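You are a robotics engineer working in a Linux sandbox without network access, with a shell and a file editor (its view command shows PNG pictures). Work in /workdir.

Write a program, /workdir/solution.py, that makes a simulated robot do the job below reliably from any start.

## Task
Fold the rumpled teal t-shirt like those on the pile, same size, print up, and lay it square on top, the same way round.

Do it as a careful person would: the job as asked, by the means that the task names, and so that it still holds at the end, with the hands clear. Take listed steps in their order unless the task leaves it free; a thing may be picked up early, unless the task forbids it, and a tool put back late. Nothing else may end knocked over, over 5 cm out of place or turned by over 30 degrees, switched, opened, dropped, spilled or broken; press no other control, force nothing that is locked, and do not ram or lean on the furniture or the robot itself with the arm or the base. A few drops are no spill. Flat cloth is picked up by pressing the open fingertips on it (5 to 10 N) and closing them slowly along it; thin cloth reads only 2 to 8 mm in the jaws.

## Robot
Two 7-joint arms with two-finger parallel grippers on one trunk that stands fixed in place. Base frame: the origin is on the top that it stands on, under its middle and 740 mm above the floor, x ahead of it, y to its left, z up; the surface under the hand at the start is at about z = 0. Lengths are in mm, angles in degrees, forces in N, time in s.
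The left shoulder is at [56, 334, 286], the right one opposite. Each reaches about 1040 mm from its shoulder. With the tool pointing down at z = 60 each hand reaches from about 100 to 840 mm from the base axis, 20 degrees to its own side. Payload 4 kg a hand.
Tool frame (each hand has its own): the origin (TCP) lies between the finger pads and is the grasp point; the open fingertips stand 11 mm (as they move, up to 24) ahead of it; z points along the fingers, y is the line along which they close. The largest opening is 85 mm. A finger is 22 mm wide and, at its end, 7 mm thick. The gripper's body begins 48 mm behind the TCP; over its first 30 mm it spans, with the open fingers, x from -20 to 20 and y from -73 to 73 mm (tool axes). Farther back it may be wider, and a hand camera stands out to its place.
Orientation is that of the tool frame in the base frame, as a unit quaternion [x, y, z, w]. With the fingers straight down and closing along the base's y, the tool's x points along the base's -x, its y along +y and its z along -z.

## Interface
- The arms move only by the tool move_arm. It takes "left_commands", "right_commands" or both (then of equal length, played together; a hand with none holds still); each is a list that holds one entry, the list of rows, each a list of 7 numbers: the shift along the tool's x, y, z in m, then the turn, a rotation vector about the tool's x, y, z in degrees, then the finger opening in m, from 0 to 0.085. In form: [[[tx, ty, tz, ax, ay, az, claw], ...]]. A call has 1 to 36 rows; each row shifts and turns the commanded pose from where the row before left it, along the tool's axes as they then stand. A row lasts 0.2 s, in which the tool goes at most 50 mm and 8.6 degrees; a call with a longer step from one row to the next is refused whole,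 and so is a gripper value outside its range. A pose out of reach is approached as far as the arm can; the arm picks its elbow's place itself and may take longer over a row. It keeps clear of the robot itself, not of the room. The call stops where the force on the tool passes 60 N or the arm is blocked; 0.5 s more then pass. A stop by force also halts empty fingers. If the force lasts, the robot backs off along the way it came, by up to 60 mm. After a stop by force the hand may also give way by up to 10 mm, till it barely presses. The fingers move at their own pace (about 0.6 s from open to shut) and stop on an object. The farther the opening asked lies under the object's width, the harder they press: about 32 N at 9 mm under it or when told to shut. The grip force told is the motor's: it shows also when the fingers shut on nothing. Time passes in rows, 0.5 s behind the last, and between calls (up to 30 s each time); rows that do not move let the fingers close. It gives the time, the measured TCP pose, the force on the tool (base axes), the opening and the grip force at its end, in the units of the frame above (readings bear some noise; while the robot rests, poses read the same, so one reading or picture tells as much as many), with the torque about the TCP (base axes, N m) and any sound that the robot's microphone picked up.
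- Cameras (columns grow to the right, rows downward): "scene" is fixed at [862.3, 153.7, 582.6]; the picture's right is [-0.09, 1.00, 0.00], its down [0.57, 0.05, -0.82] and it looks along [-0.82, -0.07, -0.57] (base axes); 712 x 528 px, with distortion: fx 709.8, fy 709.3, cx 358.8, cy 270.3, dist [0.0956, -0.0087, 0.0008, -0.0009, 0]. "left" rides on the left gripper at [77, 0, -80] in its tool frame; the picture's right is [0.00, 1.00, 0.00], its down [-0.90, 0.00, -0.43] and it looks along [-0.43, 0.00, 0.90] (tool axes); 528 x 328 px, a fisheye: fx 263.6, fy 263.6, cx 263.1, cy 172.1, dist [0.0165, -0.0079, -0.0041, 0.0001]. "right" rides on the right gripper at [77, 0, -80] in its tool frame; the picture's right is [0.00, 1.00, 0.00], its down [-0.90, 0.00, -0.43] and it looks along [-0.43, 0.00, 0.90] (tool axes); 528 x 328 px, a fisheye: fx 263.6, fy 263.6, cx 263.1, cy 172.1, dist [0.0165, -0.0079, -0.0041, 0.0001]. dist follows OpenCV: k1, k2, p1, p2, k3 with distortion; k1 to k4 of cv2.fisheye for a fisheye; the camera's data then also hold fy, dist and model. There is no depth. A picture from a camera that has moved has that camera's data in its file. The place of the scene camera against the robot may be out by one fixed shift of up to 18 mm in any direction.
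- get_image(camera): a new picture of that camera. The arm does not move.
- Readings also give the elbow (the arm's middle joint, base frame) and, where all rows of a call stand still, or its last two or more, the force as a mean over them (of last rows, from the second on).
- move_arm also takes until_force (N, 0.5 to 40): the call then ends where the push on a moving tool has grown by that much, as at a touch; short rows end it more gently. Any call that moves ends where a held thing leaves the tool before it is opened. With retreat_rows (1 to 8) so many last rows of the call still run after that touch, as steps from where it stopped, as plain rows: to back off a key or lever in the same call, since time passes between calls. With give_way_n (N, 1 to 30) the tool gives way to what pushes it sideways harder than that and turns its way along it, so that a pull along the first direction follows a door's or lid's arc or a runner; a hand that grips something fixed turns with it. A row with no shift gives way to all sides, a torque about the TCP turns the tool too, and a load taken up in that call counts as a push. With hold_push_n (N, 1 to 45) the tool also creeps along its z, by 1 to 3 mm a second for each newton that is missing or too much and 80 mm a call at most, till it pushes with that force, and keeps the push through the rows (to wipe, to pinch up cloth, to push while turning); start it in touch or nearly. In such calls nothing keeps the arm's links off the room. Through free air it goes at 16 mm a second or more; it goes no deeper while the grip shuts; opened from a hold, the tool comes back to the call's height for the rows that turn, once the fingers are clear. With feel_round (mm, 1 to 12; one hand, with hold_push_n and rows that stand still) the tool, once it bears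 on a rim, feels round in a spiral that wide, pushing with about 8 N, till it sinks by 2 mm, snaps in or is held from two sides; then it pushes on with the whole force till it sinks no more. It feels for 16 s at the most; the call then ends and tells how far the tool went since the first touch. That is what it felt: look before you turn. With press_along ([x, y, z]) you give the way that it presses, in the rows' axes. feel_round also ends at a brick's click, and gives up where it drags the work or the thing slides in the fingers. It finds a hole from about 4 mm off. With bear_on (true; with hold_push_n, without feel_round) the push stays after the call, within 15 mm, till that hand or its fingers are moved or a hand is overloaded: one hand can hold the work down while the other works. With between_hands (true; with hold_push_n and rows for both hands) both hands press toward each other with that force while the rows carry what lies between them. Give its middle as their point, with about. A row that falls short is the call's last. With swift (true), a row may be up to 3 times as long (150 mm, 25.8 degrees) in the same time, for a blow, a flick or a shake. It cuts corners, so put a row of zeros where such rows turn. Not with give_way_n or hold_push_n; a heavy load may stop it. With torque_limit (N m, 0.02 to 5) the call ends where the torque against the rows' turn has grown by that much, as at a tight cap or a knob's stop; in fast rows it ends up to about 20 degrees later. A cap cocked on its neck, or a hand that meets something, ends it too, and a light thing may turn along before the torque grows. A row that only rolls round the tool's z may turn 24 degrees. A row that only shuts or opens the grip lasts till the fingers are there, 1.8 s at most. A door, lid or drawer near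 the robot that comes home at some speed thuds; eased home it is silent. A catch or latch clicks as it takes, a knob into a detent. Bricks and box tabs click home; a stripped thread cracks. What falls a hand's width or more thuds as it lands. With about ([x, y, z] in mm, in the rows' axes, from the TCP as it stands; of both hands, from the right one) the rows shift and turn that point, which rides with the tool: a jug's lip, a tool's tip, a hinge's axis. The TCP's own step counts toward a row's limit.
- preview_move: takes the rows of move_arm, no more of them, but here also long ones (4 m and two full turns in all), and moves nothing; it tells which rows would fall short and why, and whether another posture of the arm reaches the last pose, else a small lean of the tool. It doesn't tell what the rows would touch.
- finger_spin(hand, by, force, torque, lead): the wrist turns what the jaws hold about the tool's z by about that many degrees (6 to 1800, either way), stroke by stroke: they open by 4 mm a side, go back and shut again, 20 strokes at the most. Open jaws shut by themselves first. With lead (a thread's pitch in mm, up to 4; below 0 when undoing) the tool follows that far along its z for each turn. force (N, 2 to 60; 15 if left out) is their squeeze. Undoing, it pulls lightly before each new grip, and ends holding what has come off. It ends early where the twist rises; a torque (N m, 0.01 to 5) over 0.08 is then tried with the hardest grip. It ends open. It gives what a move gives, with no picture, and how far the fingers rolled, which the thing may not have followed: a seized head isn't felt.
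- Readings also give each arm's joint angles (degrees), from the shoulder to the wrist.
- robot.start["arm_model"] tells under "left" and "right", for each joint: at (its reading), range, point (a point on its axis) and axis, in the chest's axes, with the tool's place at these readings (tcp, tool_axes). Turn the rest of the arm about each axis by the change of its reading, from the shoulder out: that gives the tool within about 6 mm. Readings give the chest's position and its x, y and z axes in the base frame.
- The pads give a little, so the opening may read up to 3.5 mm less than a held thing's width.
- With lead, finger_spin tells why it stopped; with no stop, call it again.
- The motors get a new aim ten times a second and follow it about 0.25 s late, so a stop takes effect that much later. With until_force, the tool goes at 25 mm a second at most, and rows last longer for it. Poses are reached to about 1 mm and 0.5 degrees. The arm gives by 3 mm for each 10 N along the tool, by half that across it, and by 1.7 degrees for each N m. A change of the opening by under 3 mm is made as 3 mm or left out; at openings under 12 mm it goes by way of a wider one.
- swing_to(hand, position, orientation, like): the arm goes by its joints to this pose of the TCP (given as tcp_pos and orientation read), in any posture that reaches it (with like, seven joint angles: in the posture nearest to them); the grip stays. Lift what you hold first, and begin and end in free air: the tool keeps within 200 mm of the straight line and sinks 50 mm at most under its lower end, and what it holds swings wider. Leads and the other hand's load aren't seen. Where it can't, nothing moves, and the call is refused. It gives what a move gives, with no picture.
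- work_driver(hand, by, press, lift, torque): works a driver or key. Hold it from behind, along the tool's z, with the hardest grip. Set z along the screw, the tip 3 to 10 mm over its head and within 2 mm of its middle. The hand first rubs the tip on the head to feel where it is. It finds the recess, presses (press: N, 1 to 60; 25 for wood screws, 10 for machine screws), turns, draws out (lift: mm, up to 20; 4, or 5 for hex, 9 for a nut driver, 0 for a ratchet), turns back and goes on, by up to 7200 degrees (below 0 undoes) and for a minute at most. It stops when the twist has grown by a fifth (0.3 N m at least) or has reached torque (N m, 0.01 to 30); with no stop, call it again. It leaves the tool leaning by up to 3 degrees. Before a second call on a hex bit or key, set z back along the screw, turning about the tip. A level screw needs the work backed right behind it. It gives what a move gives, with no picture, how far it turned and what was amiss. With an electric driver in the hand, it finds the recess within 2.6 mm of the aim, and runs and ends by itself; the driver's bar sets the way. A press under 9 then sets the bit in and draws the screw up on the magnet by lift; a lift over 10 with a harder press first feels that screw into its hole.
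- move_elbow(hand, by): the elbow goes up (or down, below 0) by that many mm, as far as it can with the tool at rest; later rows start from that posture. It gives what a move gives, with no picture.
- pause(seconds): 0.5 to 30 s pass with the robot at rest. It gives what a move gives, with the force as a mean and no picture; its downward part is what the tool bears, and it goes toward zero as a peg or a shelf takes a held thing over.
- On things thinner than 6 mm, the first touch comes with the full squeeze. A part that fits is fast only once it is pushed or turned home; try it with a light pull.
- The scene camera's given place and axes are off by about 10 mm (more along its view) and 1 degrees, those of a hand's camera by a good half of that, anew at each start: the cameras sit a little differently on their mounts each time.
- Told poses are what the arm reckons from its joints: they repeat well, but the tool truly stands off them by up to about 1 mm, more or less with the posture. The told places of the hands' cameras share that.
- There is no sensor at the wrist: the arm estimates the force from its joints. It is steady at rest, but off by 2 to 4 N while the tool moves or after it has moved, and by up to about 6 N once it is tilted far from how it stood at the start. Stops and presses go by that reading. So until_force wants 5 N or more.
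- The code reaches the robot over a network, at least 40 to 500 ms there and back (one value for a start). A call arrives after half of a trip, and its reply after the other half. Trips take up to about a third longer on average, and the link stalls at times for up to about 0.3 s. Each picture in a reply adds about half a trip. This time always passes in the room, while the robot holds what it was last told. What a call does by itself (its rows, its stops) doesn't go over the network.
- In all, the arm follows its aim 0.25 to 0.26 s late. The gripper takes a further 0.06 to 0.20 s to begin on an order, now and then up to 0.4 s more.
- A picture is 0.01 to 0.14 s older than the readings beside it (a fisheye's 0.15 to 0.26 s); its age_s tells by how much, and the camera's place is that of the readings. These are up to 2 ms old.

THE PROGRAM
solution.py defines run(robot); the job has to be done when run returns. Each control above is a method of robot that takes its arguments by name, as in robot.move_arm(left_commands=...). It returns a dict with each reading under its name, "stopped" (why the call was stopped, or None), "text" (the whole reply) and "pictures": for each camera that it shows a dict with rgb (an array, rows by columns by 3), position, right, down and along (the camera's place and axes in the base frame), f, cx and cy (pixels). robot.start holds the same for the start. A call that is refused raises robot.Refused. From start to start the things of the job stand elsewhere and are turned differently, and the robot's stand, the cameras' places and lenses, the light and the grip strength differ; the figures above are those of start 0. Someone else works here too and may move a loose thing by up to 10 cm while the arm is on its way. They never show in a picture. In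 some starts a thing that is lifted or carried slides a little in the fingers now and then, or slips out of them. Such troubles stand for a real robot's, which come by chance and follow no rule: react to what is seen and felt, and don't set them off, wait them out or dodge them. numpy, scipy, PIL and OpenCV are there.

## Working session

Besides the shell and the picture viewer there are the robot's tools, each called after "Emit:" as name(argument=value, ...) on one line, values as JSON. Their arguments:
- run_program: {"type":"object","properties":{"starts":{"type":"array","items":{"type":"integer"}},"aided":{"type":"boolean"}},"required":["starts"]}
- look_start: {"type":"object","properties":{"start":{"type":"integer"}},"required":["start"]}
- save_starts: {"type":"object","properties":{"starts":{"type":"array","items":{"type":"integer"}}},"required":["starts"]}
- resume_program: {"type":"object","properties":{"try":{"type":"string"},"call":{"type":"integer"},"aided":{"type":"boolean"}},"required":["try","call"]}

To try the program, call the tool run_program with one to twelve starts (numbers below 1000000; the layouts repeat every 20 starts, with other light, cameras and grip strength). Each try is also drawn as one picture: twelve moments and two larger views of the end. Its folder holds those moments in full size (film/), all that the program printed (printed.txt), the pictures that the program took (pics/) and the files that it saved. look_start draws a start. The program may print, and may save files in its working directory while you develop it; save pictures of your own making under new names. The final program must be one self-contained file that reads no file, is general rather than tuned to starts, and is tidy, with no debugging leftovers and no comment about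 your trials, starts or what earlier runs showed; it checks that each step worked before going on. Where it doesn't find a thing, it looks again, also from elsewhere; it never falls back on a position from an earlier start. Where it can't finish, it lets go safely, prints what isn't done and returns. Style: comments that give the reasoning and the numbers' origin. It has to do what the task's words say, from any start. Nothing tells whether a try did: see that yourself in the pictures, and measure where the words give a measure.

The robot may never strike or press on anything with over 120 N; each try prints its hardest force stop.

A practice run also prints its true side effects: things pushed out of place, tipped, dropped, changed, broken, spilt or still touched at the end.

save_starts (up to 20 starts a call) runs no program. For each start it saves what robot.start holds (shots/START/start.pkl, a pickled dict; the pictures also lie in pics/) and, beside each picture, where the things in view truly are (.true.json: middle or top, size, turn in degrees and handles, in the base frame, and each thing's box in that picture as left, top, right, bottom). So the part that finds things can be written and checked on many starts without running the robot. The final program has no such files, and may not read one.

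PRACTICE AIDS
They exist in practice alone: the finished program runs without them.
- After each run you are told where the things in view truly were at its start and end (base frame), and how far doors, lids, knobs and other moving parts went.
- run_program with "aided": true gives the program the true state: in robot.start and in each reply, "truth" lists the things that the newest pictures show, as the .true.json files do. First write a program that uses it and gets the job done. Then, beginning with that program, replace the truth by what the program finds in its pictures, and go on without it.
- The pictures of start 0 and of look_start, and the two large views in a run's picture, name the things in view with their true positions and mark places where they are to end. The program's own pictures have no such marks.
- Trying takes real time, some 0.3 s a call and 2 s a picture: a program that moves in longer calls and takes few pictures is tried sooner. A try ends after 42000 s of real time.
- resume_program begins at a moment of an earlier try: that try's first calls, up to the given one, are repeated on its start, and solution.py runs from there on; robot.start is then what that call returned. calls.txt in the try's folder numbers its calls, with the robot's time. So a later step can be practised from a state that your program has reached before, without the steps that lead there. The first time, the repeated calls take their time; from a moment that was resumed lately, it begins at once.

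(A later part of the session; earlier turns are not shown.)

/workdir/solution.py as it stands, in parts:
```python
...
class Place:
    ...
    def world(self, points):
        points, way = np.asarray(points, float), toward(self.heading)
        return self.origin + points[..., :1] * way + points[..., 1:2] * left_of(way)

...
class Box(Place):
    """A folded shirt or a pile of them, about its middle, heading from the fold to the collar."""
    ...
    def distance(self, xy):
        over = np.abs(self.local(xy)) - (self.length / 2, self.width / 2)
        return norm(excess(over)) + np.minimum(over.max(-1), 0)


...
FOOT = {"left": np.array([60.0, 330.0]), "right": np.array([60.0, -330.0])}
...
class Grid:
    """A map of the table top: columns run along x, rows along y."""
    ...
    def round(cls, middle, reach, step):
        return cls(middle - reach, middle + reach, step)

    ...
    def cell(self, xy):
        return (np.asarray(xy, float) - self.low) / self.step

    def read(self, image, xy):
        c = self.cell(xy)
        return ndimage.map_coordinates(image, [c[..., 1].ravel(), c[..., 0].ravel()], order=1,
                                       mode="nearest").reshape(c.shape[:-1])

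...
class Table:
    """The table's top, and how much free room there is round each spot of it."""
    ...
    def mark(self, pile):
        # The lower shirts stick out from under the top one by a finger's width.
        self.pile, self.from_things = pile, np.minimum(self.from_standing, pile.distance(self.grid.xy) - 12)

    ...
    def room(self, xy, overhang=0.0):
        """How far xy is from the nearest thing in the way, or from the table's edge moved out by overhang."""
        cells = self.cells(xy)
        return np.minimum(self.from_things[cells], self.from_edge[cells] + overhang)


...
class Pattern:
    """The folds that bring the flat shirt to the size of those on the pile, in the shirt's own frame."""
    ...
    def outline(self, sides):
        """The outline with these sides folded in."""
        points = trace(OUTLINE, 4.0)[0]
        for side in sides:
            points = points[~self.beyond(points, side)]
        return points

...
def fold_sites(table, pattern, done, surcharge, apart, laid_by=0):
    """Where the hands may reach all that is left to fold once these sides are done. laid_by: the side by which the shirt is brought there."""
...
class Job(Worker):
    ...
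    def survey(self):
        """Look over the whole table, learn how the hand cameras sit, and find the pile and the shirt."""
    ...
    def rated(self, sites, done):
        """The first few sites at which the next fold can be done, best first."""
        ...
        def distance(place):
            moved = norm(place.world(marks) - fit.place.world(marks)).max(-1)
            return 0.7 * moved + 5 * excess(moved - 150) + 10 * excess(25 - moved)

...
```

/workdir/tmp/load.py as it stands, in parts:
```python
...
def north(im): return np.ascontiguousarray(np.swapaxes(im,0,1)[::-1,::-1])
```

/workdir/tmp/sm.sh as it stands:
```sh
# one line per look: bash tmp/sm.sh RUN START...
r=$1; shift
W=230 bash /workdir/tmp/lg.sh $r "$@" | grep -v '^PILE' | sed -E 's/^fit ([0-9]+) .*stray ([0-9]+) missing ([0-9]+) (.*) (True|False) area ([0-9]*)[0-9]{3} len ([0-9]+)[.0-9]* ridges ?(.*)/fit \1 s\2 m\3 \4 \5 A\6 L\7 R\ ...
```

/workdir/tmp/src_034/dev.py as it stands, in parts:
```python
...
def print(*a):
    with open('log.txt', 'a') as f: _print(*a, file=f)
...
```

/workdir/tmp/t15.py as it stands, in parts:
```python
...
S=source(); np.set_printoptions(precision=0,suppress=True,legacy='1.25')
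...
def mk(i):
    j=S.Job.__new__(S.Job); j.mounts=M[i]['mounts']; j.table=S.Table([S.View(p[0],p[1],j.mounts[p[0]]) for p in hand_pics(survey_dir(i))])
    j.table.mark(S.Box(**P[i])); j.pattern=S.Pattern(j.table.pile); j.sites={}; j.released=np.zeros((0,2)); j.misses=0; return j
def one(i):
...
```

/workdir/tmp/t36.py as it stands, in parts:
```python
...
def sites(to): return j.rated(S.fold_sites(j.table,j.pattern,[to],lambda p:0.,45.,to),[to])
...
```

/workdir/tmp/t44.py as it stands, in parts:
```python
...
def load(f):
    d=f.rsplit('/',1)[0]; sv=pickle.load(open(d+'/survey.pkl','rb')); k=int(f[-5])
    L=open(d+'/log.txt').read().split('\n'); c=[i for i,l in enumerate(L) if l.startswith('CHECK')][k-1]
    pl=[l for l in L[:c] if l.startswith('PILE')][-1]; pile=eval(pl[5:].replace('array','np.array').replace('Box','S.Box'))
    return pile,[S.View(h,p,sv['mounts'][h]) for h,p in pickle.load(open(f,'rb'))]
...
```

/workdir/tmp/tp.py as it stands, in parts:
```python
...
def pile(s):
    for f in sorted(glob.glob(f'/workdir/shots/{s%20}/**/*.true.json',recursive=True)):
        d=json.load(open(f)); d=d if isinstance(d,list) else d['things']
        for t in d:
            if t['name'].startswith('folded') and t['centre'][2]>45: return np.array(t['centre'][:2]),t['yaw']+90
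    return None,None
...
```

```bash
cd /workdir && cat tmp/t15.py tmp/t49.py tmp/load.py; ls shots | head -30; ls runs/033_start115 | tr '\n' ' ' | cut -c1-400; ls -d runs/*/pics 2>/dev/null | wc -l
```

```text
# tables for all layouts, with sites
import sys; sys.path.insert(0,'/workdir/tmp')
from load import *; import time
from multiprocessing import Pool
S=source(); np.set_printoptions(precision=0,suppress=True,legacy='1.25')
M=pickle.load(open('/workdir/tmp/mounts.pkl','rb')); P=pickle.load(open('/workdir/tmp/piles.pkl','rb'))
def mk(i):
    j=S.Job.__new__(S.Job); j.mounts=M[i]['mounts']; j.table=S.Table([S.View(p[0],p[1],j.mounts[p[0]]) for p in hand_pics(survey_dir(i))])
    j.table.mark(S.Box(**P[i])); j.pattern=S.Pattern(j.table.pile); j.sites={}; j.released=np.zeros((0,2)); j.misses=0; return j
def one(i):
    j=mk(i); T=j.table; g=T.grid; im=np.dstack([(T.room(g.xy)>0)*120]*3).astype(np.uint8); im[T.from_fixtures<0]=(255,0,0); out=f'{i}'; t=time.time()
    for side,col in ((1,(0,255,0)),(-1,(0,128,255))):
        ss=j.rated(S.fold_sites(T,j.pattern,[],lambda p:0.,45.,side),[]); out+=f' | {len(ss)}'
        for c,site in ss[:1]:
            cv2.polylines(im,[g.cell(site.world(S.OUTLINE)).astype(np.int32)],True,col,1); out+=f' {c:.0f} {site.origin} {site.heading:.0f} {j.sites[(*site.origin,site.heading)]:.0f}'
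    c,p=next(S.spreads(T,np.array([0,1.]),np.zeros(2))); cv2.polylines(im,[g.cell(p.world([(0,220),(0,-220),(-290,0)])).astype(np.int32)],True,(255,255,0),1); out+=f' | spread {c:.0f}'
    c,p=next(S.lanes(T,np.array([350,0.]))); cv2.polylines(im,[g.cell(p.world([(-30,15),(0,0),(-480,0)])).astype(np.int32)],False,(255,0,255),1); out+=f' lane {c:.0f} t {time.time()-t:.0f}'
    im=north(im[110:490,160:450]); cv2.putText(im,str(i),(5,35),0,1.0,(0,255,255),2); return im,out
if __name__=='__main__':
    R=Pool(2).map(one,[int(a) for a in sys.argv[1:]] or range(20),1); print('\n'.join(r[1] for r in R)); ims=[r[0] for r in R]
    while len(ims)%5: ims.append(ims[0]*0)
    cv2.imwrite('/workdir/tmp/sites.png',np.vstack([np.hstack(ims[r:r+5]) for r in range(0,len(ims),5)]))
import sys,re,glob,ast; sys.path.insert(0,'/workdir/tmp')
from t28 import *
np.set_printoptions(linewidth=220)
def one(a):
    run,k=a; j=mk(15); L=open(f'/workdir/runs/{run}/log.txt').read().split('\n'); i=[n for n,l in enumerate(L) if l.startswith(f'LOOK {k-1} ')][0]
    H=next(l for l in L[i:] if l.startswith('HANDLE')); d=ast.literal_eval(H[H.index('{'):]); F=next(l for l in L[i:] if l.startswith('fit'))
    m=re.match(r'fit (-?\d+) Place\(origin=array\(\[ *(\S+?) *, +(\S+?) *\]\), heading=(\S+)\)',F); pl=S.Place(np.array([float(m[2]),float(m[3])]),float(m[4])); c=cloth(run,k-1)
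    picks=np.array([v[0] for v in d.values()]); ends=np.array([v[1][:2] for v in d.values()]); side=int(np.sign(pl.local(picks)[:,1].mean())); P=j.pattern
    best=None
    for to in (1,-1):
        loc=np.array([S.mirror(p,*P.crease(to)) for p in P.side_picks(to)]); h=S.bearing(ends[0]-ends[1])-S.bearing(loc[0]-loc[1]); s=S.Place(np.zeros(2),h); s.origin=ends[0]-s.world(loc[0])
        room=j.table.room(s.world(P.outline([to])),20).min()
        if best is None or room>best[0]: best=(room,to,s)
    _,to,site=best; bites=[(p,pl.heading+90*side) for p in picks]
    ps=S.plan_moves(P.lay(bites,c.middle,site,to,True,32.),j.table,8.)
    if not ps: return f'{run}:{k} none'
    p=ps[0]; o=f'{run[1:3]}/{run[9:]}:{k} side{side} to{to} from h{pl.heading:.0f} site {site.origin} h{site.heading%360:.0f} cost {p.cost:.0f} ({H.split()[4]})'
    for h,name in zip(p.grips,('sleeve','hem')):
        g=p.grips[h]; sk=np.array([w.heading for w in p.ways[h]])-g.out-90*p.turns[h]; ln=np.array([S.Place(np.zeros(2),o_).local(w.lean) for w,o_ in zip(p.ways[h],g.out)])
        o+=f'\n    {name} {h[0]} turn {g.out[-1]-g.out[0]:.0f} out-travel {S.wrap(g.out[-1]-site.heading-90*to):.0f} skew {sk[[0,4,7,10,13,-1]]} lean {ln[0]}{ln[7]}{ln[10]}{ln[-1]}'
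    return o
A=[('033_start95',24),('033_start95',34),('033_start115',26),('028_start95',25),('033_start115',33),('028_start95',14),('033_start115',4),('033_start115',7),('033_start115',11),('033_start115',13),('028_start75',11),('028_start75',4)]
print('\n'.join(Pool(2).map(one,A,1)))
import glob, json, os, sys, pickle, cv2, numpy as np
def source(*extra):
    ns={'__name__':'sol'}; import types; m=types.ModuleType('sol'); sys.modules['sol']=m
    txt=''.join(open(f).read() for f in sorted(glob.glob('/workdir/src/[a-y]_*.py')))
    exec(compile(txt,'sol_all','exec'),m.__dict__); open('/workdir/tmp/sol_all.py','w').write(txt)
    return m
def pic(f):
    p=json.load(open(f[:-4]+'.json')); p={k:(np.array(v) if isinstance(v,list) else v) for k,v in p.items()}
    p['rgb']=cv2.imread(f)[...,::-1].copy(); return p
def hand_pics(d):
    return [(f.split('_')[-1][:-4],pic(f),f) for f in sorted(glob.glob(d+'/pics/*.png')) if 'scene' not in f and '000_' not in f]
def survey_dir(i): return f'/workdir/runs/{"007" if i<12 else "008"}_start{i}'
def north(im): return np.ascontiguousarray(np.swapaxes(im,0,1)[::-1,::-1])
0
1
10
11
12
13
14
15
16
17
18
19
2
3
4
5
6
7
8
9
calls.txt film.png log.txt o01.pkl o01.png o02.pkl o02.png o03.pkl o03.png o04.pkl o04.png o05.pkl o05.png o06.pkl o06.png o07.pkl o07.png o08.pkl o08.png o09.pkl o09.png o10.pkl o10.png o11.pkl o11.png o12.pkl o12.png o13.pkl o13.png o14.pkl o14.png o15.pkl o15.png o16.pkl o16.png o17.pkl o17.png o18.pkl o18.png o19.pkl o19.png o20.pkl o20.png o21.pkl o21.png o22.pkl o22.png o23.pkl o23.png o24.p
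0
```

```bash
cd /workdir && cat > dev/surv.py <<'EOF'
import pickle as _pickle
def run(robot):
    job=Job(robot); job.survey(); T=job.table
    _pickle.dump(dict(pile=vars(T.pile),mounts=job.mounts,**{k:getattr(T,k).astype(np.float32) for k in ('from_edge','from_fixtures','from_standing','from_robot')}),open('table.pkl','wb'))
EOF
cat src/[a-y]_*.py dev/surv.py > solution.py; cat tmp/t28.py | head -20; cat tmp/lg.sh; cat tmp/om.py
```

```text
# replay recorded looks: which lays can be planned
import sys; sys.path.insert(0,'/workdir/tmp')
from t15 import *
import types
def cloth(run,k):
    d=pickle.load(open(f'/workdir/runs/{run}/o{k:02d}.pkl','rb')); n=d['shape'][0]*d['shape'][1]
    g=S.Grid(d['low'],d['low']+2*np.array(d['shape'][::-1])-1,2.0); u=lambda a:np.unpackbits(a)[:n].reshape(d['shape'])>0
    return S.Cloth(types.SimpleNamespace(grid=g,ink=u(d['ink']),views=[]),u(d['mask']))
NAMES='near far rad straight bend roll twist hit'.split()
def why(plan):
    o=''
    for h,ps in plan.poses.items():
        f=np.array([p.posture(h).faults(plan.table) for p in ps]); k=np.unravel_index(f.argmax(),f.shape)
        if f.max()>3: o+=f' {h[0]}:{NAMES[k[1]]}@{k[0]}={f.max():.0f}'
    if len(plan.poses)==2:
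        c=[a.posture('left').clash(b.posture('right')) for a,b in zip(plan.poses['left'],plan.poses['right'])]
        if max(c)>3: o+=f' clash@{np.argmax(c)}={max(c):.0f}'
    return o
def one(a):
    lay,run,k=a
# short log: bash tmp/lg.sh RUN START...
r=$1; shift
for s in "$@"; do echo "== $s"; f=$(find runs/${r}_start$s -name log.txt); grep -v '^  #' $f | grep -v '^LOOK\|^SURVEY' | sed 's/Place(origin=array(//; s/array(//g; s/heading=//' | sed -E 's/([0-9]\.[0-9])[0-9]+/\1/g; s/\.0\b//g' | cut -c1-${W:-170}; done
# montage of the looks: python3 tmp/om.py RUN SIZE start[:a-b] ...
import sys,glob,cv2,numpy as np
run=sys.argv[1]; size=int(sys.argv[2]); ims=[]; rows=[]
cols=max(1,1900//size)
for a in sys.argv[3:]:
    s,_,rg=a.partition(':'); fs=sorted(glob.glob(f'/workdir/runs/{run}_start{s}/o[0-9][0-9].png'))
    if rg:
        want=set()
        for part in rg.split(','):
            lo,_,hi=part.partition('-'); want|=set(range(int(lo),int(hi or lo)+1))
        fs=[f for f in fs if int(f[-6:-4]) in want]
    for f in fs:
        im=cv2.resize(cv2.imread(f),(size,size),interpolation=cv2.INTER_AREA if size<440 else cv2.INTER_CUBIC); cv2.putText(im,f'{s}:{f[-6:-4]}',(3,16),0,0.55,(0,255,255),2); ims.append(im)
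cols=min(cols,len(ims))
while len(ims)%cols: ims.append(np.zeros_like(ims[0]))
cv2.imwrite('/workdir/tmp/a.png',np.vstack([np.hstack(ims[i:i+cols]) for i in range(0,len(ims),cols)]))
```

Emit:
run_program(starts=[15,35,18,2,0,4], aided=true)

```text
start 15: the program ran to its end; ended at 81 s after 27 calls; force stops 0; side effects: none; picture: runs/035_start15/film.png
truly, at the start (base frame, mm): toddler t-shirt middle [168.0, -49.0, 26.0], its own corners (two of the hem, then the upper outer ends) [[160.0, -32.0, 1.0], [144.0, -97.0, 1.0], [135.0, -138.0, 5.0], [171.0, 50.0, 1.0]], the middle of its top edge [89.0, -133.0, 1.0], 24% lying open; folded toddler t-shirt middle [273.0, 188.0, 52.0], turned 58.0 degrees; folded toddler t-shirt middle [262.0, 193.0, 31.0], turned 59.0 degrees; folded toddler t-shirt middle [263.0, 184.0, 10.0], turned 56.0 degrees
truly, at the end (base frame, mm): toddler t-shirt middle [168.0, -49.0, 26.0], its own corners (two of the hem, then the upper outer ends) [[160.0, -32.0, 1.0], [144.0, -97.0, 1.0], [135.0, -138.0, 5.0], [171.0, 50.0, 1.0]], the middle of its top edge [89.0, -133.0, 1.0], 24% lying open; folded toddler t-shirt middle [273.0, 188.0, 52.0], turned 58.0 degrees; folded toddler t-shirt middle [262.0, 193.0, 31.0], turned 59.0 degrees; folded toddler t-shirt middle [263.0, 184.0, 10.0], turned 56.0 degrees; size sign middle [191.0, 545.0, 45.0], turned 45.0 degrees
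PILE Box(origin=array([274.71258545, 184.9919281 ]), heading=np.float64(147.9946174621582), length=223.3945770263672, width=186.1886444091797, top=56.0)

start 35: the program ran to its end; ended at 73 s after 27 calls; force stops 0; side effects: none; picture: runs/035_start35/film.png
truly, at the start (base frame, mm): toddler t-shirt middle [168.0, -49.0, 26.0], its own corners (two of the hem, then the upper outer ends) [[160.0, -32.0, 1.0], [144.0, -97.0, 1.0], [135.0, -138.0, 5.0], [171.0, 50.0, 1.0]], the middle of its top edge [89.0, -133.0, 1.0], 24% lying open; folded toddler t-shirt middle [273.0, 188.0, 52.0], turned 58.0 degrees; folded toddler t-shirt middle [262.0, 193.0, 31.0], turned 59.0 degrees; folded toddler t-shirt middle [263.0, 184.0, 10.0], turned 56.0 degrees
truly, at the end (base frame, mm): toddler t-shirt middle [168.0, -49.0, 26.0], its own corners (two of the hem, then the upper outer ends) [[160.0, -32.0, 1.0], [144.0, -97.0, 1.0], [135.0, -138.0, 5.0], [171.0, 50.0, 1.0]], the middle of its top edge [89.0, -133.0, 1.0], 24% lying open; folded toddler t-shirt middle [273.0, 188.0, 52.0], turned 58.0 degrees; folded toddler t-shirt middle [262.0, 193.0, 31.0], turned 59.0 degrees; folded toddler t-shirt middle [263.0, 184.0, 10.0], turned 56.0 degrees; size sign middle [191.0, 545.0, 45.0], turned 45.0 degrees
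PILE Box(origin=array([272.91699219, 184.7210083 ]), heading=np.float64(147.9946174621582), length=223.3945770263672, width=185.87063598632812, top=57.0)

start 18: the program ran to its end; ended at 70 s after 27 calls; force stops 0; side effects: none; picture: runs/035_start18/film.png
truly, at the start (base frame, mm): toddler t-shirt middle [210.0, 70.0, 26.0], its own corners (two of the hem, then the upper outer ends) [[191.0, 70.0, 1.0], [243.0, 29.0, 1.0], [276.0, 3.0, 5.0], [122.0, 116.0, 1.0]], the middle of its top edge [251.0, -37.0, 1.0], 24% lying open
truly, at the end (base frame, mm): toddler t-shirt middle [210.0, 70.0, 26.0], its own corners (two of the hem, then the upper outer ends) [[191.0, 70.0, 1.0], [243.0, 29.0, 1.0], [276.0, 3.0, 5.0], [122.0, 116.0, 1.0]], the middle of its top edge [251.0, -37.0, 1.0], 24% lying open; folded toddler t-shirt middle [-87.0, 193.0, 52.0], turned 151.0 degrees; folded toddler t-shirt middle [-94.0, 183.0, 31.0], turned 153.0 degrees; folded toddler t-shirt middle [-85.0, 185.0, 10.0], turned 150.0 degrees
PILE Box(origin=array([-85.4153595 , 193.93156433]), heading=np.float64(-118.12373733520508), length=222.22396850585938, width=184.31613159179688, top=57.0)

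start 2: the program ran to its end; ended at 67 s after 27 calls; force stops 0; side effects: none; picture: runs/035_start2/film.png
truly, at the start (base frame, mm): toddler t-shirt middle [371.0, -247.0, 26.0], its own corners (two of the hem, then the upper outer ends) [[352.0, -249.0, 1.0], [407.0, -287.0, 1.0], [442.0, -310.0, 5.0], [280.0, -209.0, 1.0]], the middle of its top edge [420.0, -352.0, 1.0], 24% lying open; folded toddler t-shirt middle [364.0, 133.0, 52.0], turned 62.0 degrees; folded toddler t-shirt middle [358.0, 135.0, 31.0], turned 63.0 degrees; folded toddler t-shirt middle [361.0, 128.0, 10.0], turned 60.0 degrees
truly, at the end (base frame, mm): toddler t-shirt middle [371.0, -247.0, 26.0], its own corners (two of the hem, then the upper outer ends) [[352.0, -249.0, 1.0], [407.0, -287.0, 1.0], [442.0, -310.0, 5.0], [280.0, -209.0, 1.0]], the middle of its top edge [420.0, -352.0, 1.0], 24% lying open; folded toddler t-shirt middle [364.0, 133.0, 52.0], turned 62.0 degrees; folded toddler t-shirt middle [358.0, 135.0, 31.0], turned 63.0 degrees; folded toddler t-shirt middle [361.0, 128.0, 10.0], turned 60.0 degrees
PILE Box(origin=array([362.6315918 , 130.11529541]), heading=np.float64(152.74467086791992), length=220.66773986816406, width=182.3206329345703, top=58.0)

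start 0: the program ran to its end; ended at 67 s after 27 calls; force stops 0; side effects: none; picture: runs/035_start0/film.png
truly, at the start (base frame, mm): toddler t-shirt middle [400.0, 119.0, 26.0], its own corners (two of the hem, then the upper outer ends) [[383.0, 126.0, 1.0], [413.0, 67.0, 1.0], [432.0, 29.0, 5.0], [339.0, 196.0, 1.0]], the middle of its top edge [393.0, 4.0, 1.0], 24% lying open; folded toddler t-shirt middle [341.0, 417.0, 52.0], turned 77.0 degrees; folded toddler t-shirt middle [332.0, 427.0, 31.0], turned 78.0 degrees; folded toddler t-shirt middle [337.0, 419.0, 10.0], turned 76.0 degrees
truly, at the end (base frame, mm): toddler t-shirt middle [400.0, 119.0, 26.0], its own corners (two of the hem, then the upper outer ends) [[383.0, 126.0, 1.0], [413.0, 67.0, 1.0], [432.0, 29.0, 5.0], [339.0, 196.0, 1.0]], the middle of its top edge [393.0, 4.0, 1.0], 24% lying open; folded toddler t-shirt middle [341.0, 417.0, 52.0], turned 77.0 degrees; folded toddler t-shirt middle [332.0, 427.0, 31.0], turned 78.0 degrees; folded toddler t-shirt middle [337.0, 419.0, 10.0], turned 76.0 degrees
PILE Box(origin=array([342.43695068, 416.30480957]), heading=np.float64(167.19573211669922), length=223.5935516357422, width=189.48605346679688, top=56.0)

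start 4: the program ran to its end; ended at 61 s after 27 calls; force stops 0; side effects: none; picture: runs/035_start4/film.png
truly, at the start (base frame, mm): toddler t-shirt middle [385.0, -39.0, 26.0], its own corners (two of the hem, then the upper outer ends) [[375.0, -23.0, 1.0], [367.0, -89.0, 1.0], [363.0, -131.0, 5.0], [376.0, 60.0, 1.0]], the middle of its top edge [316.0, -131.0, 1.0], 24% lying open; folded toddler t-shirt middle [607.0, 280.0, 52.0], turned 29.0 degrees; folded toddler t-shirt middle [607.0, 292.0, 31.0], turned 30.0 degrees; folded toddler t-shirt middle [604.0, 282.0, 10.0], turned 28.0 degrees
truly, at the end (base frame, mm): toddler t-shirt middle [385.0, -39.0, 26.0], its own corners (two of the hem, then the upper outer ends) [[375.0, -23.0, 1.0], [367.0, -89.0, 1.0], [363.0, -131.0, 5.0], [376.0, 60.0, 1.0]], the middle of its top edge [316.0, -131.0, 1.0], 24% lying open; folded toddler t-shirt middle [607.0, 280.0, 52.0], turned 29.0 degrees; folded toddler t-shirt middle [607.0, 292.0, 31.0], turned 30.0 degrees; folded toddler t-shirt middle [604.0, 282.0, 10.0], turned 28.0 degrees; size sign middle [403.0, 615.0, 45.0], turned 45.0 degrees
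PILE Box(origin=array([606.14361572, 277.61755371]), heading=np.float64(119.31000328063965), length=224.42108154296875, width=183.57553100585938, top=56.0)
```

```bash
cd /workdir && cp runs/034_start120/solution.py tmp/final_034.py && cp tmp/final_034.py solution.py && export OMP_NUM_THREADS=1 && python - <<'EOF'
import re
s=open('tmp/t15.py').read()
a=s.index("M=pickle.load"); b=s.index("def one(i)")
s=s[:a]+'''def mk(i):
    d=pickle.load(open(f'/workdir/runs/035_start{i}/table.pkl','rb')); j=S.Job.__new__(S.Job); j.mounts=d.pop('mounts'); T=j.table=S.Table.__new__(S.Table); pile=S.Box(**d.pop('pile'))
    vars(T).update({k:v.astype(float) for k,v in d.items()},grid=S.Grid((-900, -1200), (1200, 1200), 4.0),shunned=[],worn=[])
    T.mark(pile); j.pattern=S.Pattern(pile); j.sites={}; j.released=np.zeros((0,2)); j.misses=0; return j
'''+s[b:]
open('tmp/t15.py','w').write(s)
EOF
cat > tmp/t50.py <<'EOF'
import sys; sys.path.insert(0,'/workdir/tmp')
from t15 import *
j=mk(15); T=j.table; g=S.Grid((-600,-800),(900,900),1.6)
def base():
    im=np.zeros((*g.shape,3),np.uint8); im[T.grid.read(T.from_edge,g.xy)>0]=(60,90,130); im[T.room(g.xy)>0]=(110,150,200); im[T.pile.distance(g.xy)<0]=(150,170,60)
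    for h in S.HANDS:
        for r in (290,700): cv2.circle(im,tuple(g.cell(S.FOOT[h]).astype(int).tolist()),int(r/g.step),(90,90,90),1)
    return im
ims=[]
for tk in (0,1):
    im=base()
    for side,col in ((1,(0,255,0)),(-1,(0,0,255))):
        done=[side]*tk; ss=j.rated(S.fold_sites(T,j.pattern,done,lambda p:0.,45.,side),done)
        print(tk,side,[(round(c),s.origin.tolist(),s.heading,round(j.sites[(*s.origin,s.heading,*done)])) for c,s in ss])
        for c,site in ss[:2]: cv2.polylines(im,[g.cell(site.world(j.pattern.outline(done))).astype(np.int32)],True,col,1)
    ims.append(north(im))
cv2.imwrite('/workdir/tmp/s15.png',np.hstack(ims)[:,:])
EOF
python tmp/t50.py
```

```text
0 1 [(1491, [412.0, 448.0], 306.0, 52), (1574, [316.0, 288.0], 60.0, 62), (1792, [380.0, 480.0], 312.0, 53), (1824, [460.0, 464.0], 300.0, 53), (1887, [332.0, 464.0], 318.0, 64), (1912, [284.0, 320.0], 48.0, 114), (1937, [540.0, 112.0], 108.0, 73)]
0 -1 [(1243, [396.0, 448.0], 306.0, 53), (1395, [428.0, 480.0], 300.0, 57), (1762, [444.0, 432.0], 300.0, 52), (1781, [476.0, 480.0], 294.0, 57), (1926, [284.0, 320.0], 48.0, 114), (2025, [316.0, 288.0], 48.0, 117), (2069, [364.0, 256.0], 48.0, 100)]
1 1 [(641, [396.0, 480.0], 324.0, 5), (664, [316.0, 496.0], 336.0, 7), (721, [364.0, 512.0], 330.0, 8), (769, [428.0, 512.0], 318.0, 6), (775, [572.0, 224.0], 144.0, 45), (786, [348.0, 464.0], 324.0, 16), (903, [588.0, 176.0], 138.0, 43)]
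1 -1 [(728, [604.0, 176.0], 108.0, 21), (770, [604.0, 224.0], 114.0, 21), (792, [572.0, 128.0], 96.0, 19), (829, [604.0, 272.0], 120.0, 22), (860, [668.0, 224.0], 120.0, 21)]
```

View /workdir/tmp/s15.png

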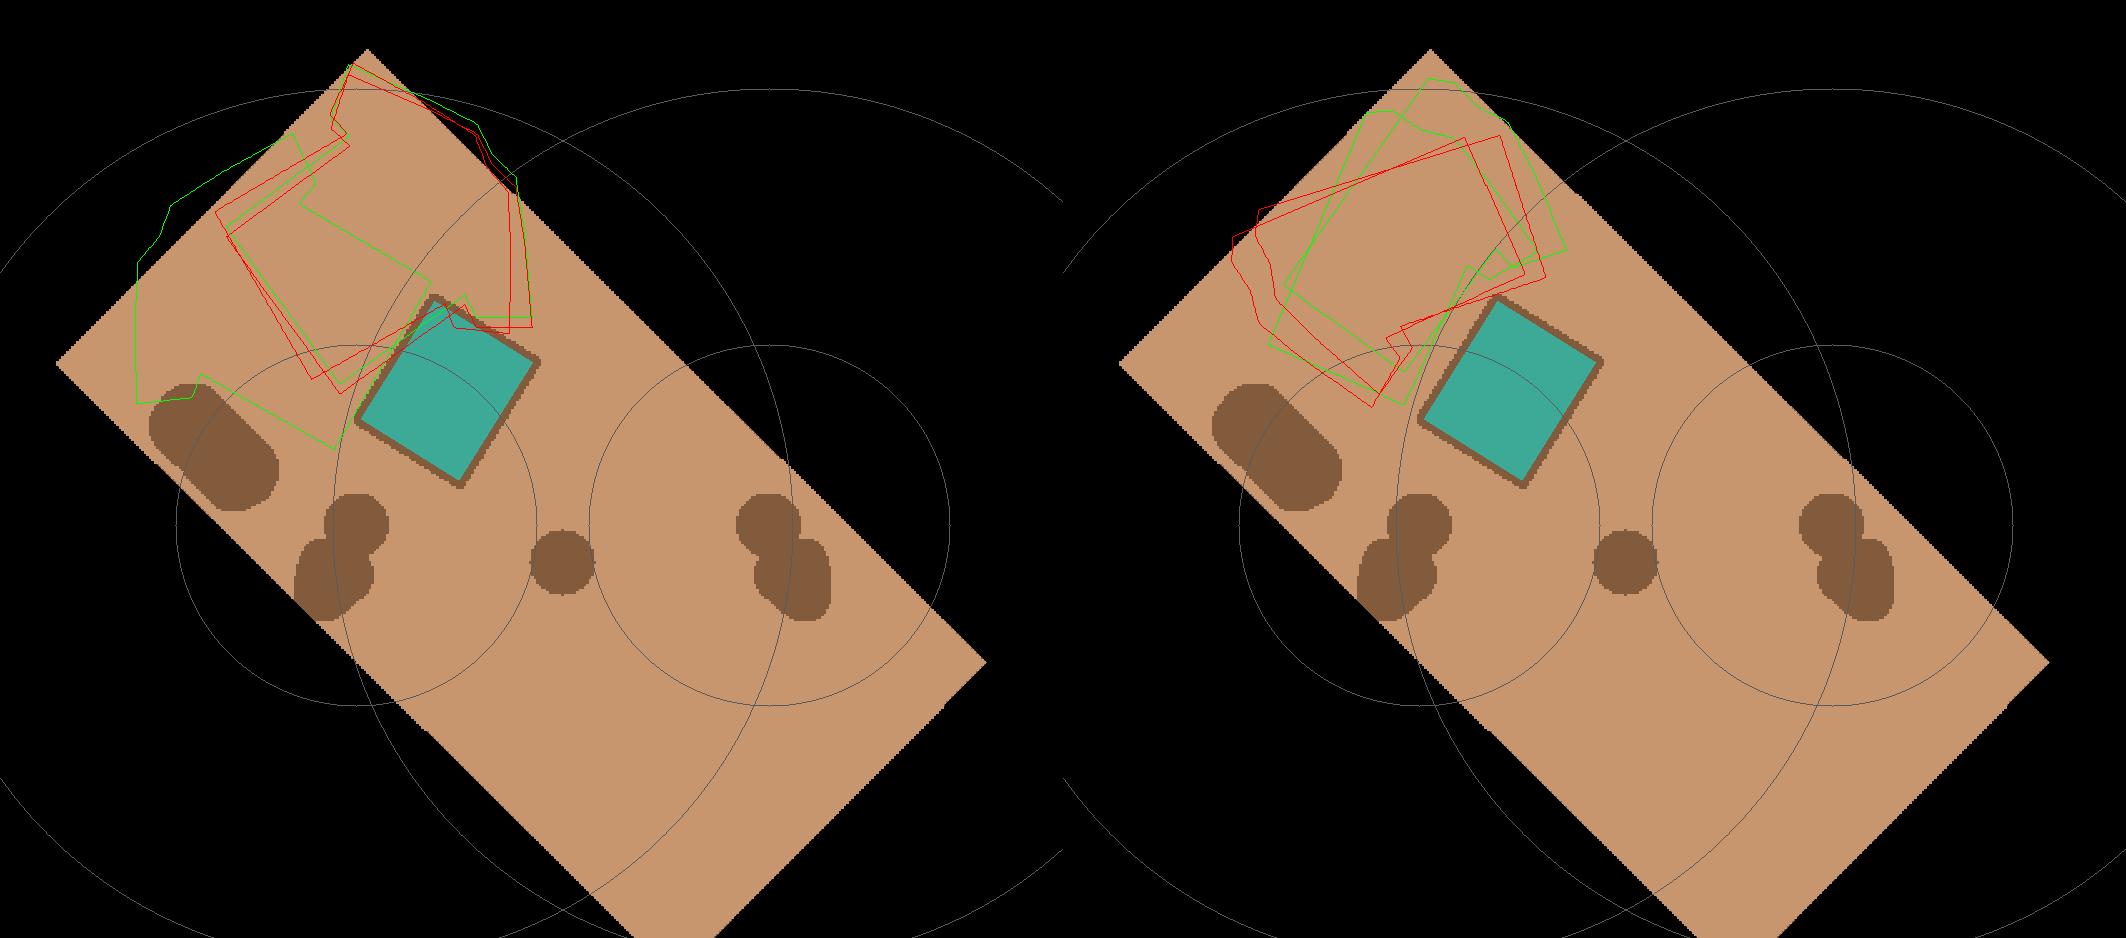

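```bash
cd /workdir && bash tmp/sm.sh 033 95 115
```

```text
== 95 f268 >draw_out@40 f371 >spread@58 f748 >lay_flat@76 a pinch came up short f696 >lay_flat@92 a pinch came up short f686 >lay_flat@108 a pinch came up short f670 >draw_out@124 f407 >spread@142 f713 >lay_flat@160 fit 889 s364 m292 R4148 >stroke@178 fit 873 s1168 m112 R2300 >slide@195 fold[1] 798 s 1692 m0 a side fold is not straight fit 803 s2952 m0 R1472 >draw_out@222 f419 >spread@240 f768 >draw_out@258 a pinch came up short f835 >draw_out@274 f274 >spread@292 f464 >draw_out@310 f404 >spread@328 f751 >draw_out@346 f257 >spread@364 f481 >draw_out@382 f381 >spread@400 f767 >lay_flat@418 f829 >draw_out@436 f351 >draw_out@454 f323 >spread@472 f434 ref >lay_flat@491 f449 >draw_out@509 a pinch came up short f439 >draw_out@525 f323 >spread@543 f413 >draw_out@561 f364 >spread@579 f715 >lay_flat@597 fit 713 s316 m5068 R >lay_flat@615 fit 986 s0 m4168 UP R3024 >lay_flat@633 fit 965 s28 m0 UP R1164 >draw_out@651 f359 >spread@669 f454 >draw_out@687 f194 >draw_out@705 f332 >spread@723 CAPPED
== 115 f269 >draw_out@40 f284 >spread@58 f640 >lay_flat@76 fit 760 s0 m7460 R >stroke@94 fit 810 s0 m6624 R1708 >lay_flat@111 fit 881 s0 m3636 UP R10492 >lay_flat@129 fit 870 s0 m4896 R6048 >stroke@147 fit 817 s0 m4972 R2572 >stroke@164 fit 864 s0 m2756 R724 >lay_flat@181 fit 514 s0 m7028 R >lay_flat@199 fit 766 s0 m6784 R >lay_flat@217 fit 719 s0 m7848 R >lay_flat@235 fit 751 s0 m9756 R >lay_flat@253 f530 >lay_flat@271 f614 >draw_out@289 f359 >spread@307 f837 >draw_out@325 f370 >spread@343 f717 >draw_out@361 f338 >spread@379 f443 >draw_out@397 f261 >spread@415 f719 >draw_out@433 f459 >spread@451 f675 >lay_flat@469 fit 950 s0 m1584 R13592 >stroke@487 fit 808 s496 m1936 R4168 >stroke@504 fit 918 s296 m544 R4120 >slide@521 fold[1] 894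 s 2516 m0 a side fold is not straight fit 892 s2456 m0 R3088 >draw_out@548 f156 >spread@566 f903 >lay_flat@584 fit 1055 s4 m816 R6696 >stroke@602 fit 868 s256 m2524 R3804 >stroke@619 fit 947 s0 m2712 R2552 >stroke@636 fit 846 s188 m2284 R1644 >draw_out@653 f311 >spread@671 f849 >lay_flat@689 fit 871 s0 m1424 R6260 >stroke@707 CAPPED 
```

```bash
cd /workdir && export OMP_NUM_THREADS=1 && cat tmp/t48.py | head -30; python tmp/om.py 033 440 95:9-12 115:27-30 && cp tmp/a.png tmp/b1.png; grep -n "HANDLE slide\|^fold\|HANDLE stroke" runs/033_start95/log.txt runs/033_start115/log.txt | cut -c1-250 | head -14; bash tmp/sm.sh 028 75 95 115
```

```text
# tucked lays in the shirt's own frame, with the fitted outline
import sys,re,glob; sys.path.insert(0,'/workdir/tmp')
from t28 import *
P=S.Pattern(S.Box(np.zeros(2),0,223.,185.,56.)); ims=[]
for run in sys.argv[2:]:
    look=0; last=''
    for l in open(f'/workdir/runs/{run}/log.txt'):
        if l.startswith('LOOK'): look=int(l.split()[1])
        if l.startswith('HANDLE'): last=l.split()[1]
        m=re.match(r'fit (\d+) Place\(origin=array\(\[ *(\S+), +(\S+?) *\]\), heading=(\S+)\) stray (\S+) missing (\S+) (\[\[[^\[]*\]\]) ',l)
        if m and last in sys.argv[1].split(',') and int(m[1])>500:
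            pl=S.Place(np.array([float(m[2]),float(m[3])]),float(m[4])); c=cloth(run,look); side=max((1,-1),key=lambda s:S.Fit(c,P.outline([s]),pl).score)
            im=north(cv2.imread(f'/workdir/runs/{run}/o{look:02d}.png')); g=S.Grid.round(c.middle,330,1.5); g0=S.Grid((-30,-280 if side>0 else -140),(460,140 if side>0 else 280),2.0)
            u=g.cell(pl.world(g0.xy)).astype(np.float32); k=cv2.remap(im,u[...,0],u[...,1],1)
            cv2.polylines(k,[g0.cell(P.outline([side])).astype(np.int32)],True,(0,0,255),1); k=north(k)
            cv2.putText(k,f'{run[1:3]}/{run[9:]}:{look} m{float(m[6]):.0f} h{pl.heading:.0f}',(2,12),0,0.42,(255,255,255),1); ims.append(k)
while len(ims)%9: ims.append(ims[0]*0)
cv2.imwrite('/workdir/tmp/a.png',np.vstack([np.hstack(ims[r:r+9]) for r in range(0,len(ims),9)]))
runs/033_start95/log.txt:210:HANDLE stroke call 178 1.4 0.1 {'right': ([265.0, 443.0], [222.0, 429.0, 0.0]), 'left': ([461.0, 507.0], [461.0, 507.0, -3.0])}
runs/033_start95/log.txt:230:HANDLE slide call 195 6.1 0.3 {'right': ([330.0, 533.0], [351.0, 551.0, 0.0]), 'left': ([655.0, 373.0], [679.0, 396.0, 0.0])}
runs/033_start95/log.txt:246:fold [1] 798 Place(origin=array([298.5, 510.8]), heading=334.81087889981353) stray 1692.0 missing 0.0
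runs/033_start115/log.txt:108:HANDLE stroke call 94 0.1 0.0 {'left': ([319.0, 511.0], [309.0, 555.0, 0.0]), 'right': ([360.0, 319.0], [360.0, 319.0, -3.0])}
runs/033_start115/log.txt:170:HANDLE stroke call 147 0.3 0.1 {'right': ([361.0, 321.0], [323.0, 298.0, 0.0]), 'left': ([534.0, 429.0], [534.0, 429.0, -3.0])}
runs/033_start115/log.txt:190:HANDLE stroke call 164 0.0 0.0 {'right': ([575.0, 142.0], [565.0, 98.0, 0.0]), 'left': ([620.0, 347.0], [620.0, 347.0, -3.0])}
runs/033_start115/log.txt:567:HANDLE stroke call 487 0.4 0.1 {'right': ([435.0, 272.0], [437.0, 227.0, 0.0]), 'left': ([425.0, 492.0], [425.0, 492.0, -3.0])}
runs/033_start115/log.txt:587:HANDLE stroke call 504 1.0 0.1 {'left': ([306.0, 450.0], [268.0, 474.0, 0.0]), 'right': ([493.0, 333.0], [493.0, 333.0, -3.0])}
runs/033_start115/log.txt:607:HANDLE slide call 521 5.9 0.2 {'right': ([326.0, 520.0], [351.0, 559.0, 0.0]), 'left': ([655.0, 373.0], [668.0, 388.0, 0.0])}
runs/033_start115/log.txt:623:fold [1] 894 Place(origin=array([279. , 481.7]), heading=336.2732203409209) stray 2516.0 missing 0.0
runs/033_start115/log.txt:703:HANDLE stroke call 602 1.3 0.1 {'right': ([614.0, 273.0], [636.0, 234.0, 0.0]), 'left': ([506.0, 465.0], [506.0, 465.0, -3.0])}
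runs/033_start115/log.txt:723:HANDLE stroke call 619 0.0 0.0 {'right': ([540.0, 181.0], [544.0, 136.0, 0.0]), 'left': ([523.0, 400.0], [523.0, 400.0, -3.0])}
runs/033_start115/log.txt:743:HANDLE stroke call 636 0.0 0.0 {'left': ([328.0, 505.0], [322.0, 550.0, 0.0]), 'right': ([354.0, 313.0], [354.0, 313.0, -3.0])}
runs/033_start115/log.txt:826:HANDLE stroke call 707 0.1 0.0 {'right': ([341.0, 347.0], [300.0, 327.0, 0.0]), 'left': ([539.0, 442.0], [539.0, 442.0, -3.0])}
== 75 f267 >draw_out@40 f425 >spread@58 f796 >lay_flat@76 fit 841 s32 m4312 R7920 >stroke@94 fit 870 s64 m3436 R2532 >stroke@111 fit 1024 s0 m1028 R3324 >stroke@128 fit 817 s696 m2932 R2040 >draw_out@145 f257 >spread@163 f765 >lay_flat@181 f721 >lay_flat@199 fit 1062 s0 m940 R4252 >lay_flat@217 fit 860 s0 m4928 R9732 >draw_out@235 f347 >spread@253 a pinch came up short f361 >spread@269 f795 >draw_out@287 f378 >spread@305 f688 >lay_flat@323 fit 818 s8 m7828 R10712 >stroke@341 fit 1008 s0 m2332 R6496 >stroke@358 fit 889 s0 m3404 R8712 >stroke@375 fit 1107 s0 m764 R4432 >fold@392 fold[1,-1] 790 s 0 m1588 >fold@412 packet 219x173 skew -2.6 -0.5 >stack@440 CHECK 92 0.9 [ 6.8 -0.4 -0.2 0.1] 0.9 -1.7 [-22.5 4.6] T [[74,47],[18,-70],[58,64],[39,-57]] 102 The shirt lies folded on the pile.
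== 95 f267 >draw_out@40 f351 >spread@58 f689 >lay_flat@76 a pinch came up short f674 >lay_flat@92 a pinch came up short f693 >draw_out@108 f337 >draw_out@126 f368 >spread@144 f668 >draw_out@162 a pinch came up short f672 >draw_out@178 f307 >spread@196 f352 >draw_out@214 f299 >spread@232 f689 >lay_flat@250 fit 1108 s0 m296 R6944 >stroke@268 fit 1031 s196 m0 R1512 >fold@285 fold[1,-1] 979 s 0 m0 >fold@305 a pinch came up short fold[1,-1] 972 s 0 m48 >fold@324 a pinch came up short fold[1,-1] 948 s 0 m112 >fold@343 a pinch came up short fold[1,-1] 949 s 0 m112 >slide@362 fold[1,-1] 924 s 8 m68 >fold@382 packet 231x185 skew -0.9 -2.1 >stack@410 CHECK 88 0.9 [14.5 9.2 9.8 9.4] 0.8 1.4 [-22.2 11.1] T [[63,44],[29,-69],[46,38],[16,-55]] 96 the shirt does not lie square on the pile the shirt is not to be seen on the table >take_off@469 f273 >draw_out@487 f317 >spread@505 f801 >lay_flat@523 fit 1065 s0 m1648 R6996 >stroke@541 fit 1066 s0 m732 R3764 >fold@558 fold[1,-1] 954 s 0 m808 >fold@578 packet 232x192 skew -5.5 -1.3 >stack@606 CHECK 88 0.9 [19.6 14.3 11.7 15.2] 0.8 3.7 [-18.4 3.8] T [[43,81],[28,-110],[63,50],[38,-28]] 98 the shirt does not lie square on the pile the shirt is not to be seen on the table >take_off@665 f246 >draw_out@683 a pinch came up short f239 >draw_out@699 f350 >draw_out@717 CAPPED
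== 115 f253 >draw_out@40 f322 >spread@58 f654 >lay_flat@76 a pinch came up short f635 >draw_out@92 f463 >spread@110 f822 >draw_out@128 a pinch came up short f854 >draw_out@144 f322 >spread@162 f634 >lay_flat@180 fit 859 s0 m3476 R12588 >stroke@198 fit 960 s0 m1256 R5952 >stroke@215 fit 1159 s0 m436 R3420 >stroke@232 fit 1055 s180 m504 R1648 >fold@249 fold[1,-1] 898 s 0 m1528 >fold@269 a pinch came up short fold[1,-1] 819 s 0 m1784 >fold@288 packet 226x189 skew 8.9 -0.6 the folded shirt is not square f329 >draw_out@326 a pinch came up short f315 >draw_out@342 f314 >draw_out@360 f394 >spread@378 f854 >lay_flat@396 f745 >lay_flat@414 f750 >lay_flat@432 a pinch came up short f723 >lay_flat@448 a pinch came up short f685 >lay_flat@464 a pinch came up short f656 >draw_out@480 f281 >spread@498 f707 >lay_flat@516 f637 >draw_out@534 f314 >spread@552 f755 >draw_out@570 a pinch came up short f747 >draw_out@586 f294 >spread@604 f485 >lay_flat@622 fit 924 s0 m1944 R11096 >stroke@640 fit 800 s4 m4620 R >stroke@657 fit 866 s0 m3808 R5796 >stroke@674 fit 870 s24 m1992 R7228 >lay_flat@691 CAPPED 
```

View /workdir/tmp/b1.png

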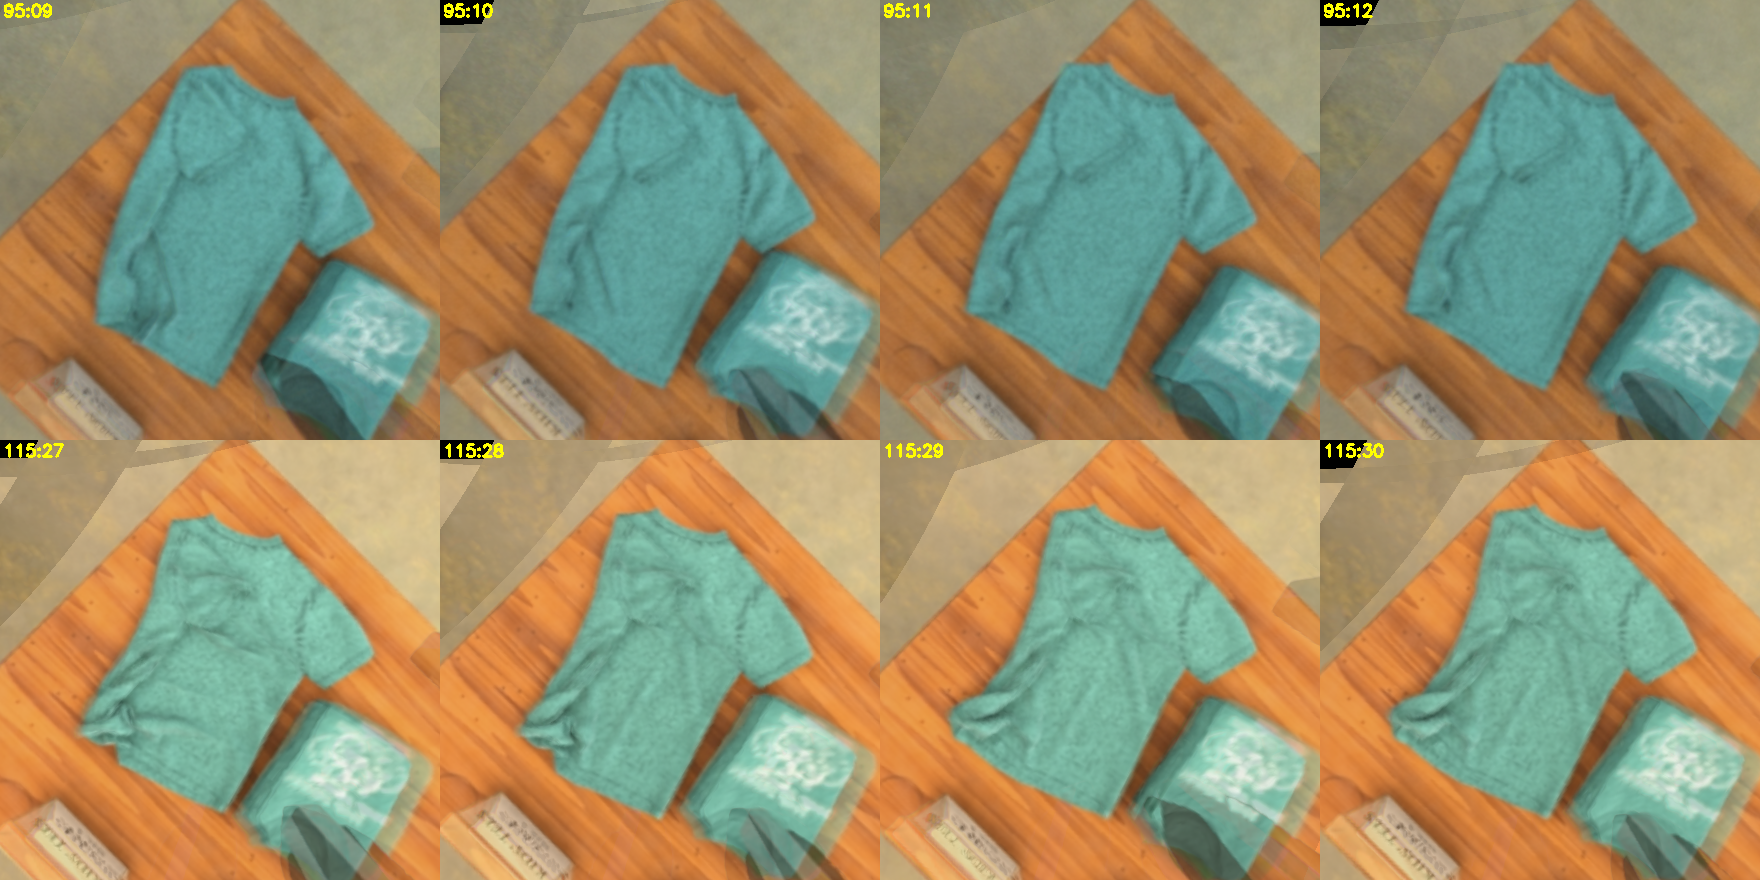

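```bash
cd /workdir && export OMP_NUM_THREADS=1 && python tmp/t49.py
```

```text
33/95:24 side1 to1 from h354 site [317. 497.] h336 cost 12 (12.1)
    sleeve l turn -37 out-travel -19 skew [-4. -2. -0.  0.  0.  0.] lean [-1. -7.][  3. -15.][  8. -11.][ 2. -6.]
    hem r turn -37 out-travel -19 skew [-47. -19.  -8.  -3.  -0.  -0.] lean [23. 17.][32. 20.][40. 19.][30. 17.]
33/95:34 side1 to1 from h358 site [317. 497.] h336 cost 12 (11.2)
    sleeve l turn -45 out-travel -24 skew [-2. -3. -1. -0.  0.  0.] lean [-0. -5.][10. -4.][13. -4.][ 5. -5.]
    hem r turn -45 out-travel -24 skew [-44. -22.  -9.  -2.   0.   0.] lean [23. 18.][29. 26.][38. 24.][28. 20.]
33/115:26 side1 to1 from h353 site [315. 494.] h336 cost 11 (10.9)
    sleeve l turn -38 out-travel -21 skew [-0. -8. -8. -5. -1. -0.] lean [ -0. -13.][  1. -15.][ 3. -9.][ 3. -2.]
    hem r turn -38 out-travel -21 skew [-40.  -9.  -4.  -1.  -1.  -0.] lean [23. 22.][29. 24.][37. 25.][28. 18.]
28/95:25 side1 to1 from h360 site [317. 497.] h336 cost 13 (13.8)
    sleeve l turn -46 out-travel -22 skew [-2. -2. -1. -0. -0.  0.] lean [-0. -8.][ 9. -7.][15. -7.][ 7. -4.]
    hem r turn -46 out-travel -22 skew [-47. -38. -17.  -5.  -1.  -0.] lean [25. 18.][31. 21.][40. 21.][29. 19.]
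33/115:33 side-1 to1 from h79 site [315. 494.] h336 cost 4 (4.7)
    sleeve l turn -81 out-travel -158 skew [-0.  0.  0.  0. -0. -0.] lean [0. 0.][ 5. 15.][ 4. 11.][6. 1.]
    hem r turn -81 out-travel -158 skew [-1. -3. -3. -3. -1. -0.] lean [0. 6.][-35.  13.][-43.  10.][-33.   6.]
28/95:14 side1 to1 from h1 site [317. 497.] h336 cost 13 (14.2)
    sleeve l turn -48 out-travel -23 skew [ -1.  -4.  -7. -11. -12.  -5.] lean [-0.  4.][ 3. -5.][ 7. -7.][ 3. -5.]
    hem r turn -48 out-travel -23 skew [-50. -33. -21. -12.  -6.  -1.] lean [27. 17.][29. 26.][38. 23.][28. 19.]
33/115:4 side-1 to1 from h77 site [315. 494.] h336 cost 4 (3.9)
    sleeve l turn -83 out-travel -162 skew [ 0.  0.  0. -0. -0.  0.] lean [0. 1.][-6. 23.][-8. 17.][ 0. -4.]
    hem r turn -83 out-travel -162 skew [-0. -3. -2. -1.  0.  1.] lean [0. 4.][-35.  10.][-43.  10.][-34.   2.]
33/115:7 side-1 to1 from h319 site [394. 462.] h318 cost 4 (4.6)
    sleeve r turn 20 out-travel -159 skew [ 0. -1. -2. -2. -1. -1.] lean [-0.  5.][-41.  31.][-45.  23.][-13.   3.]
    hem l turn 20 out-travel -159 skew [0. 0. 0. 0. 0. 0.] lean [ 0. -7.][-1. -4.][-0. -3.][-0. -1.]
033_start115:11 none
033_start115:13 none
028_start75:11 none
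028_start75:4 none
```

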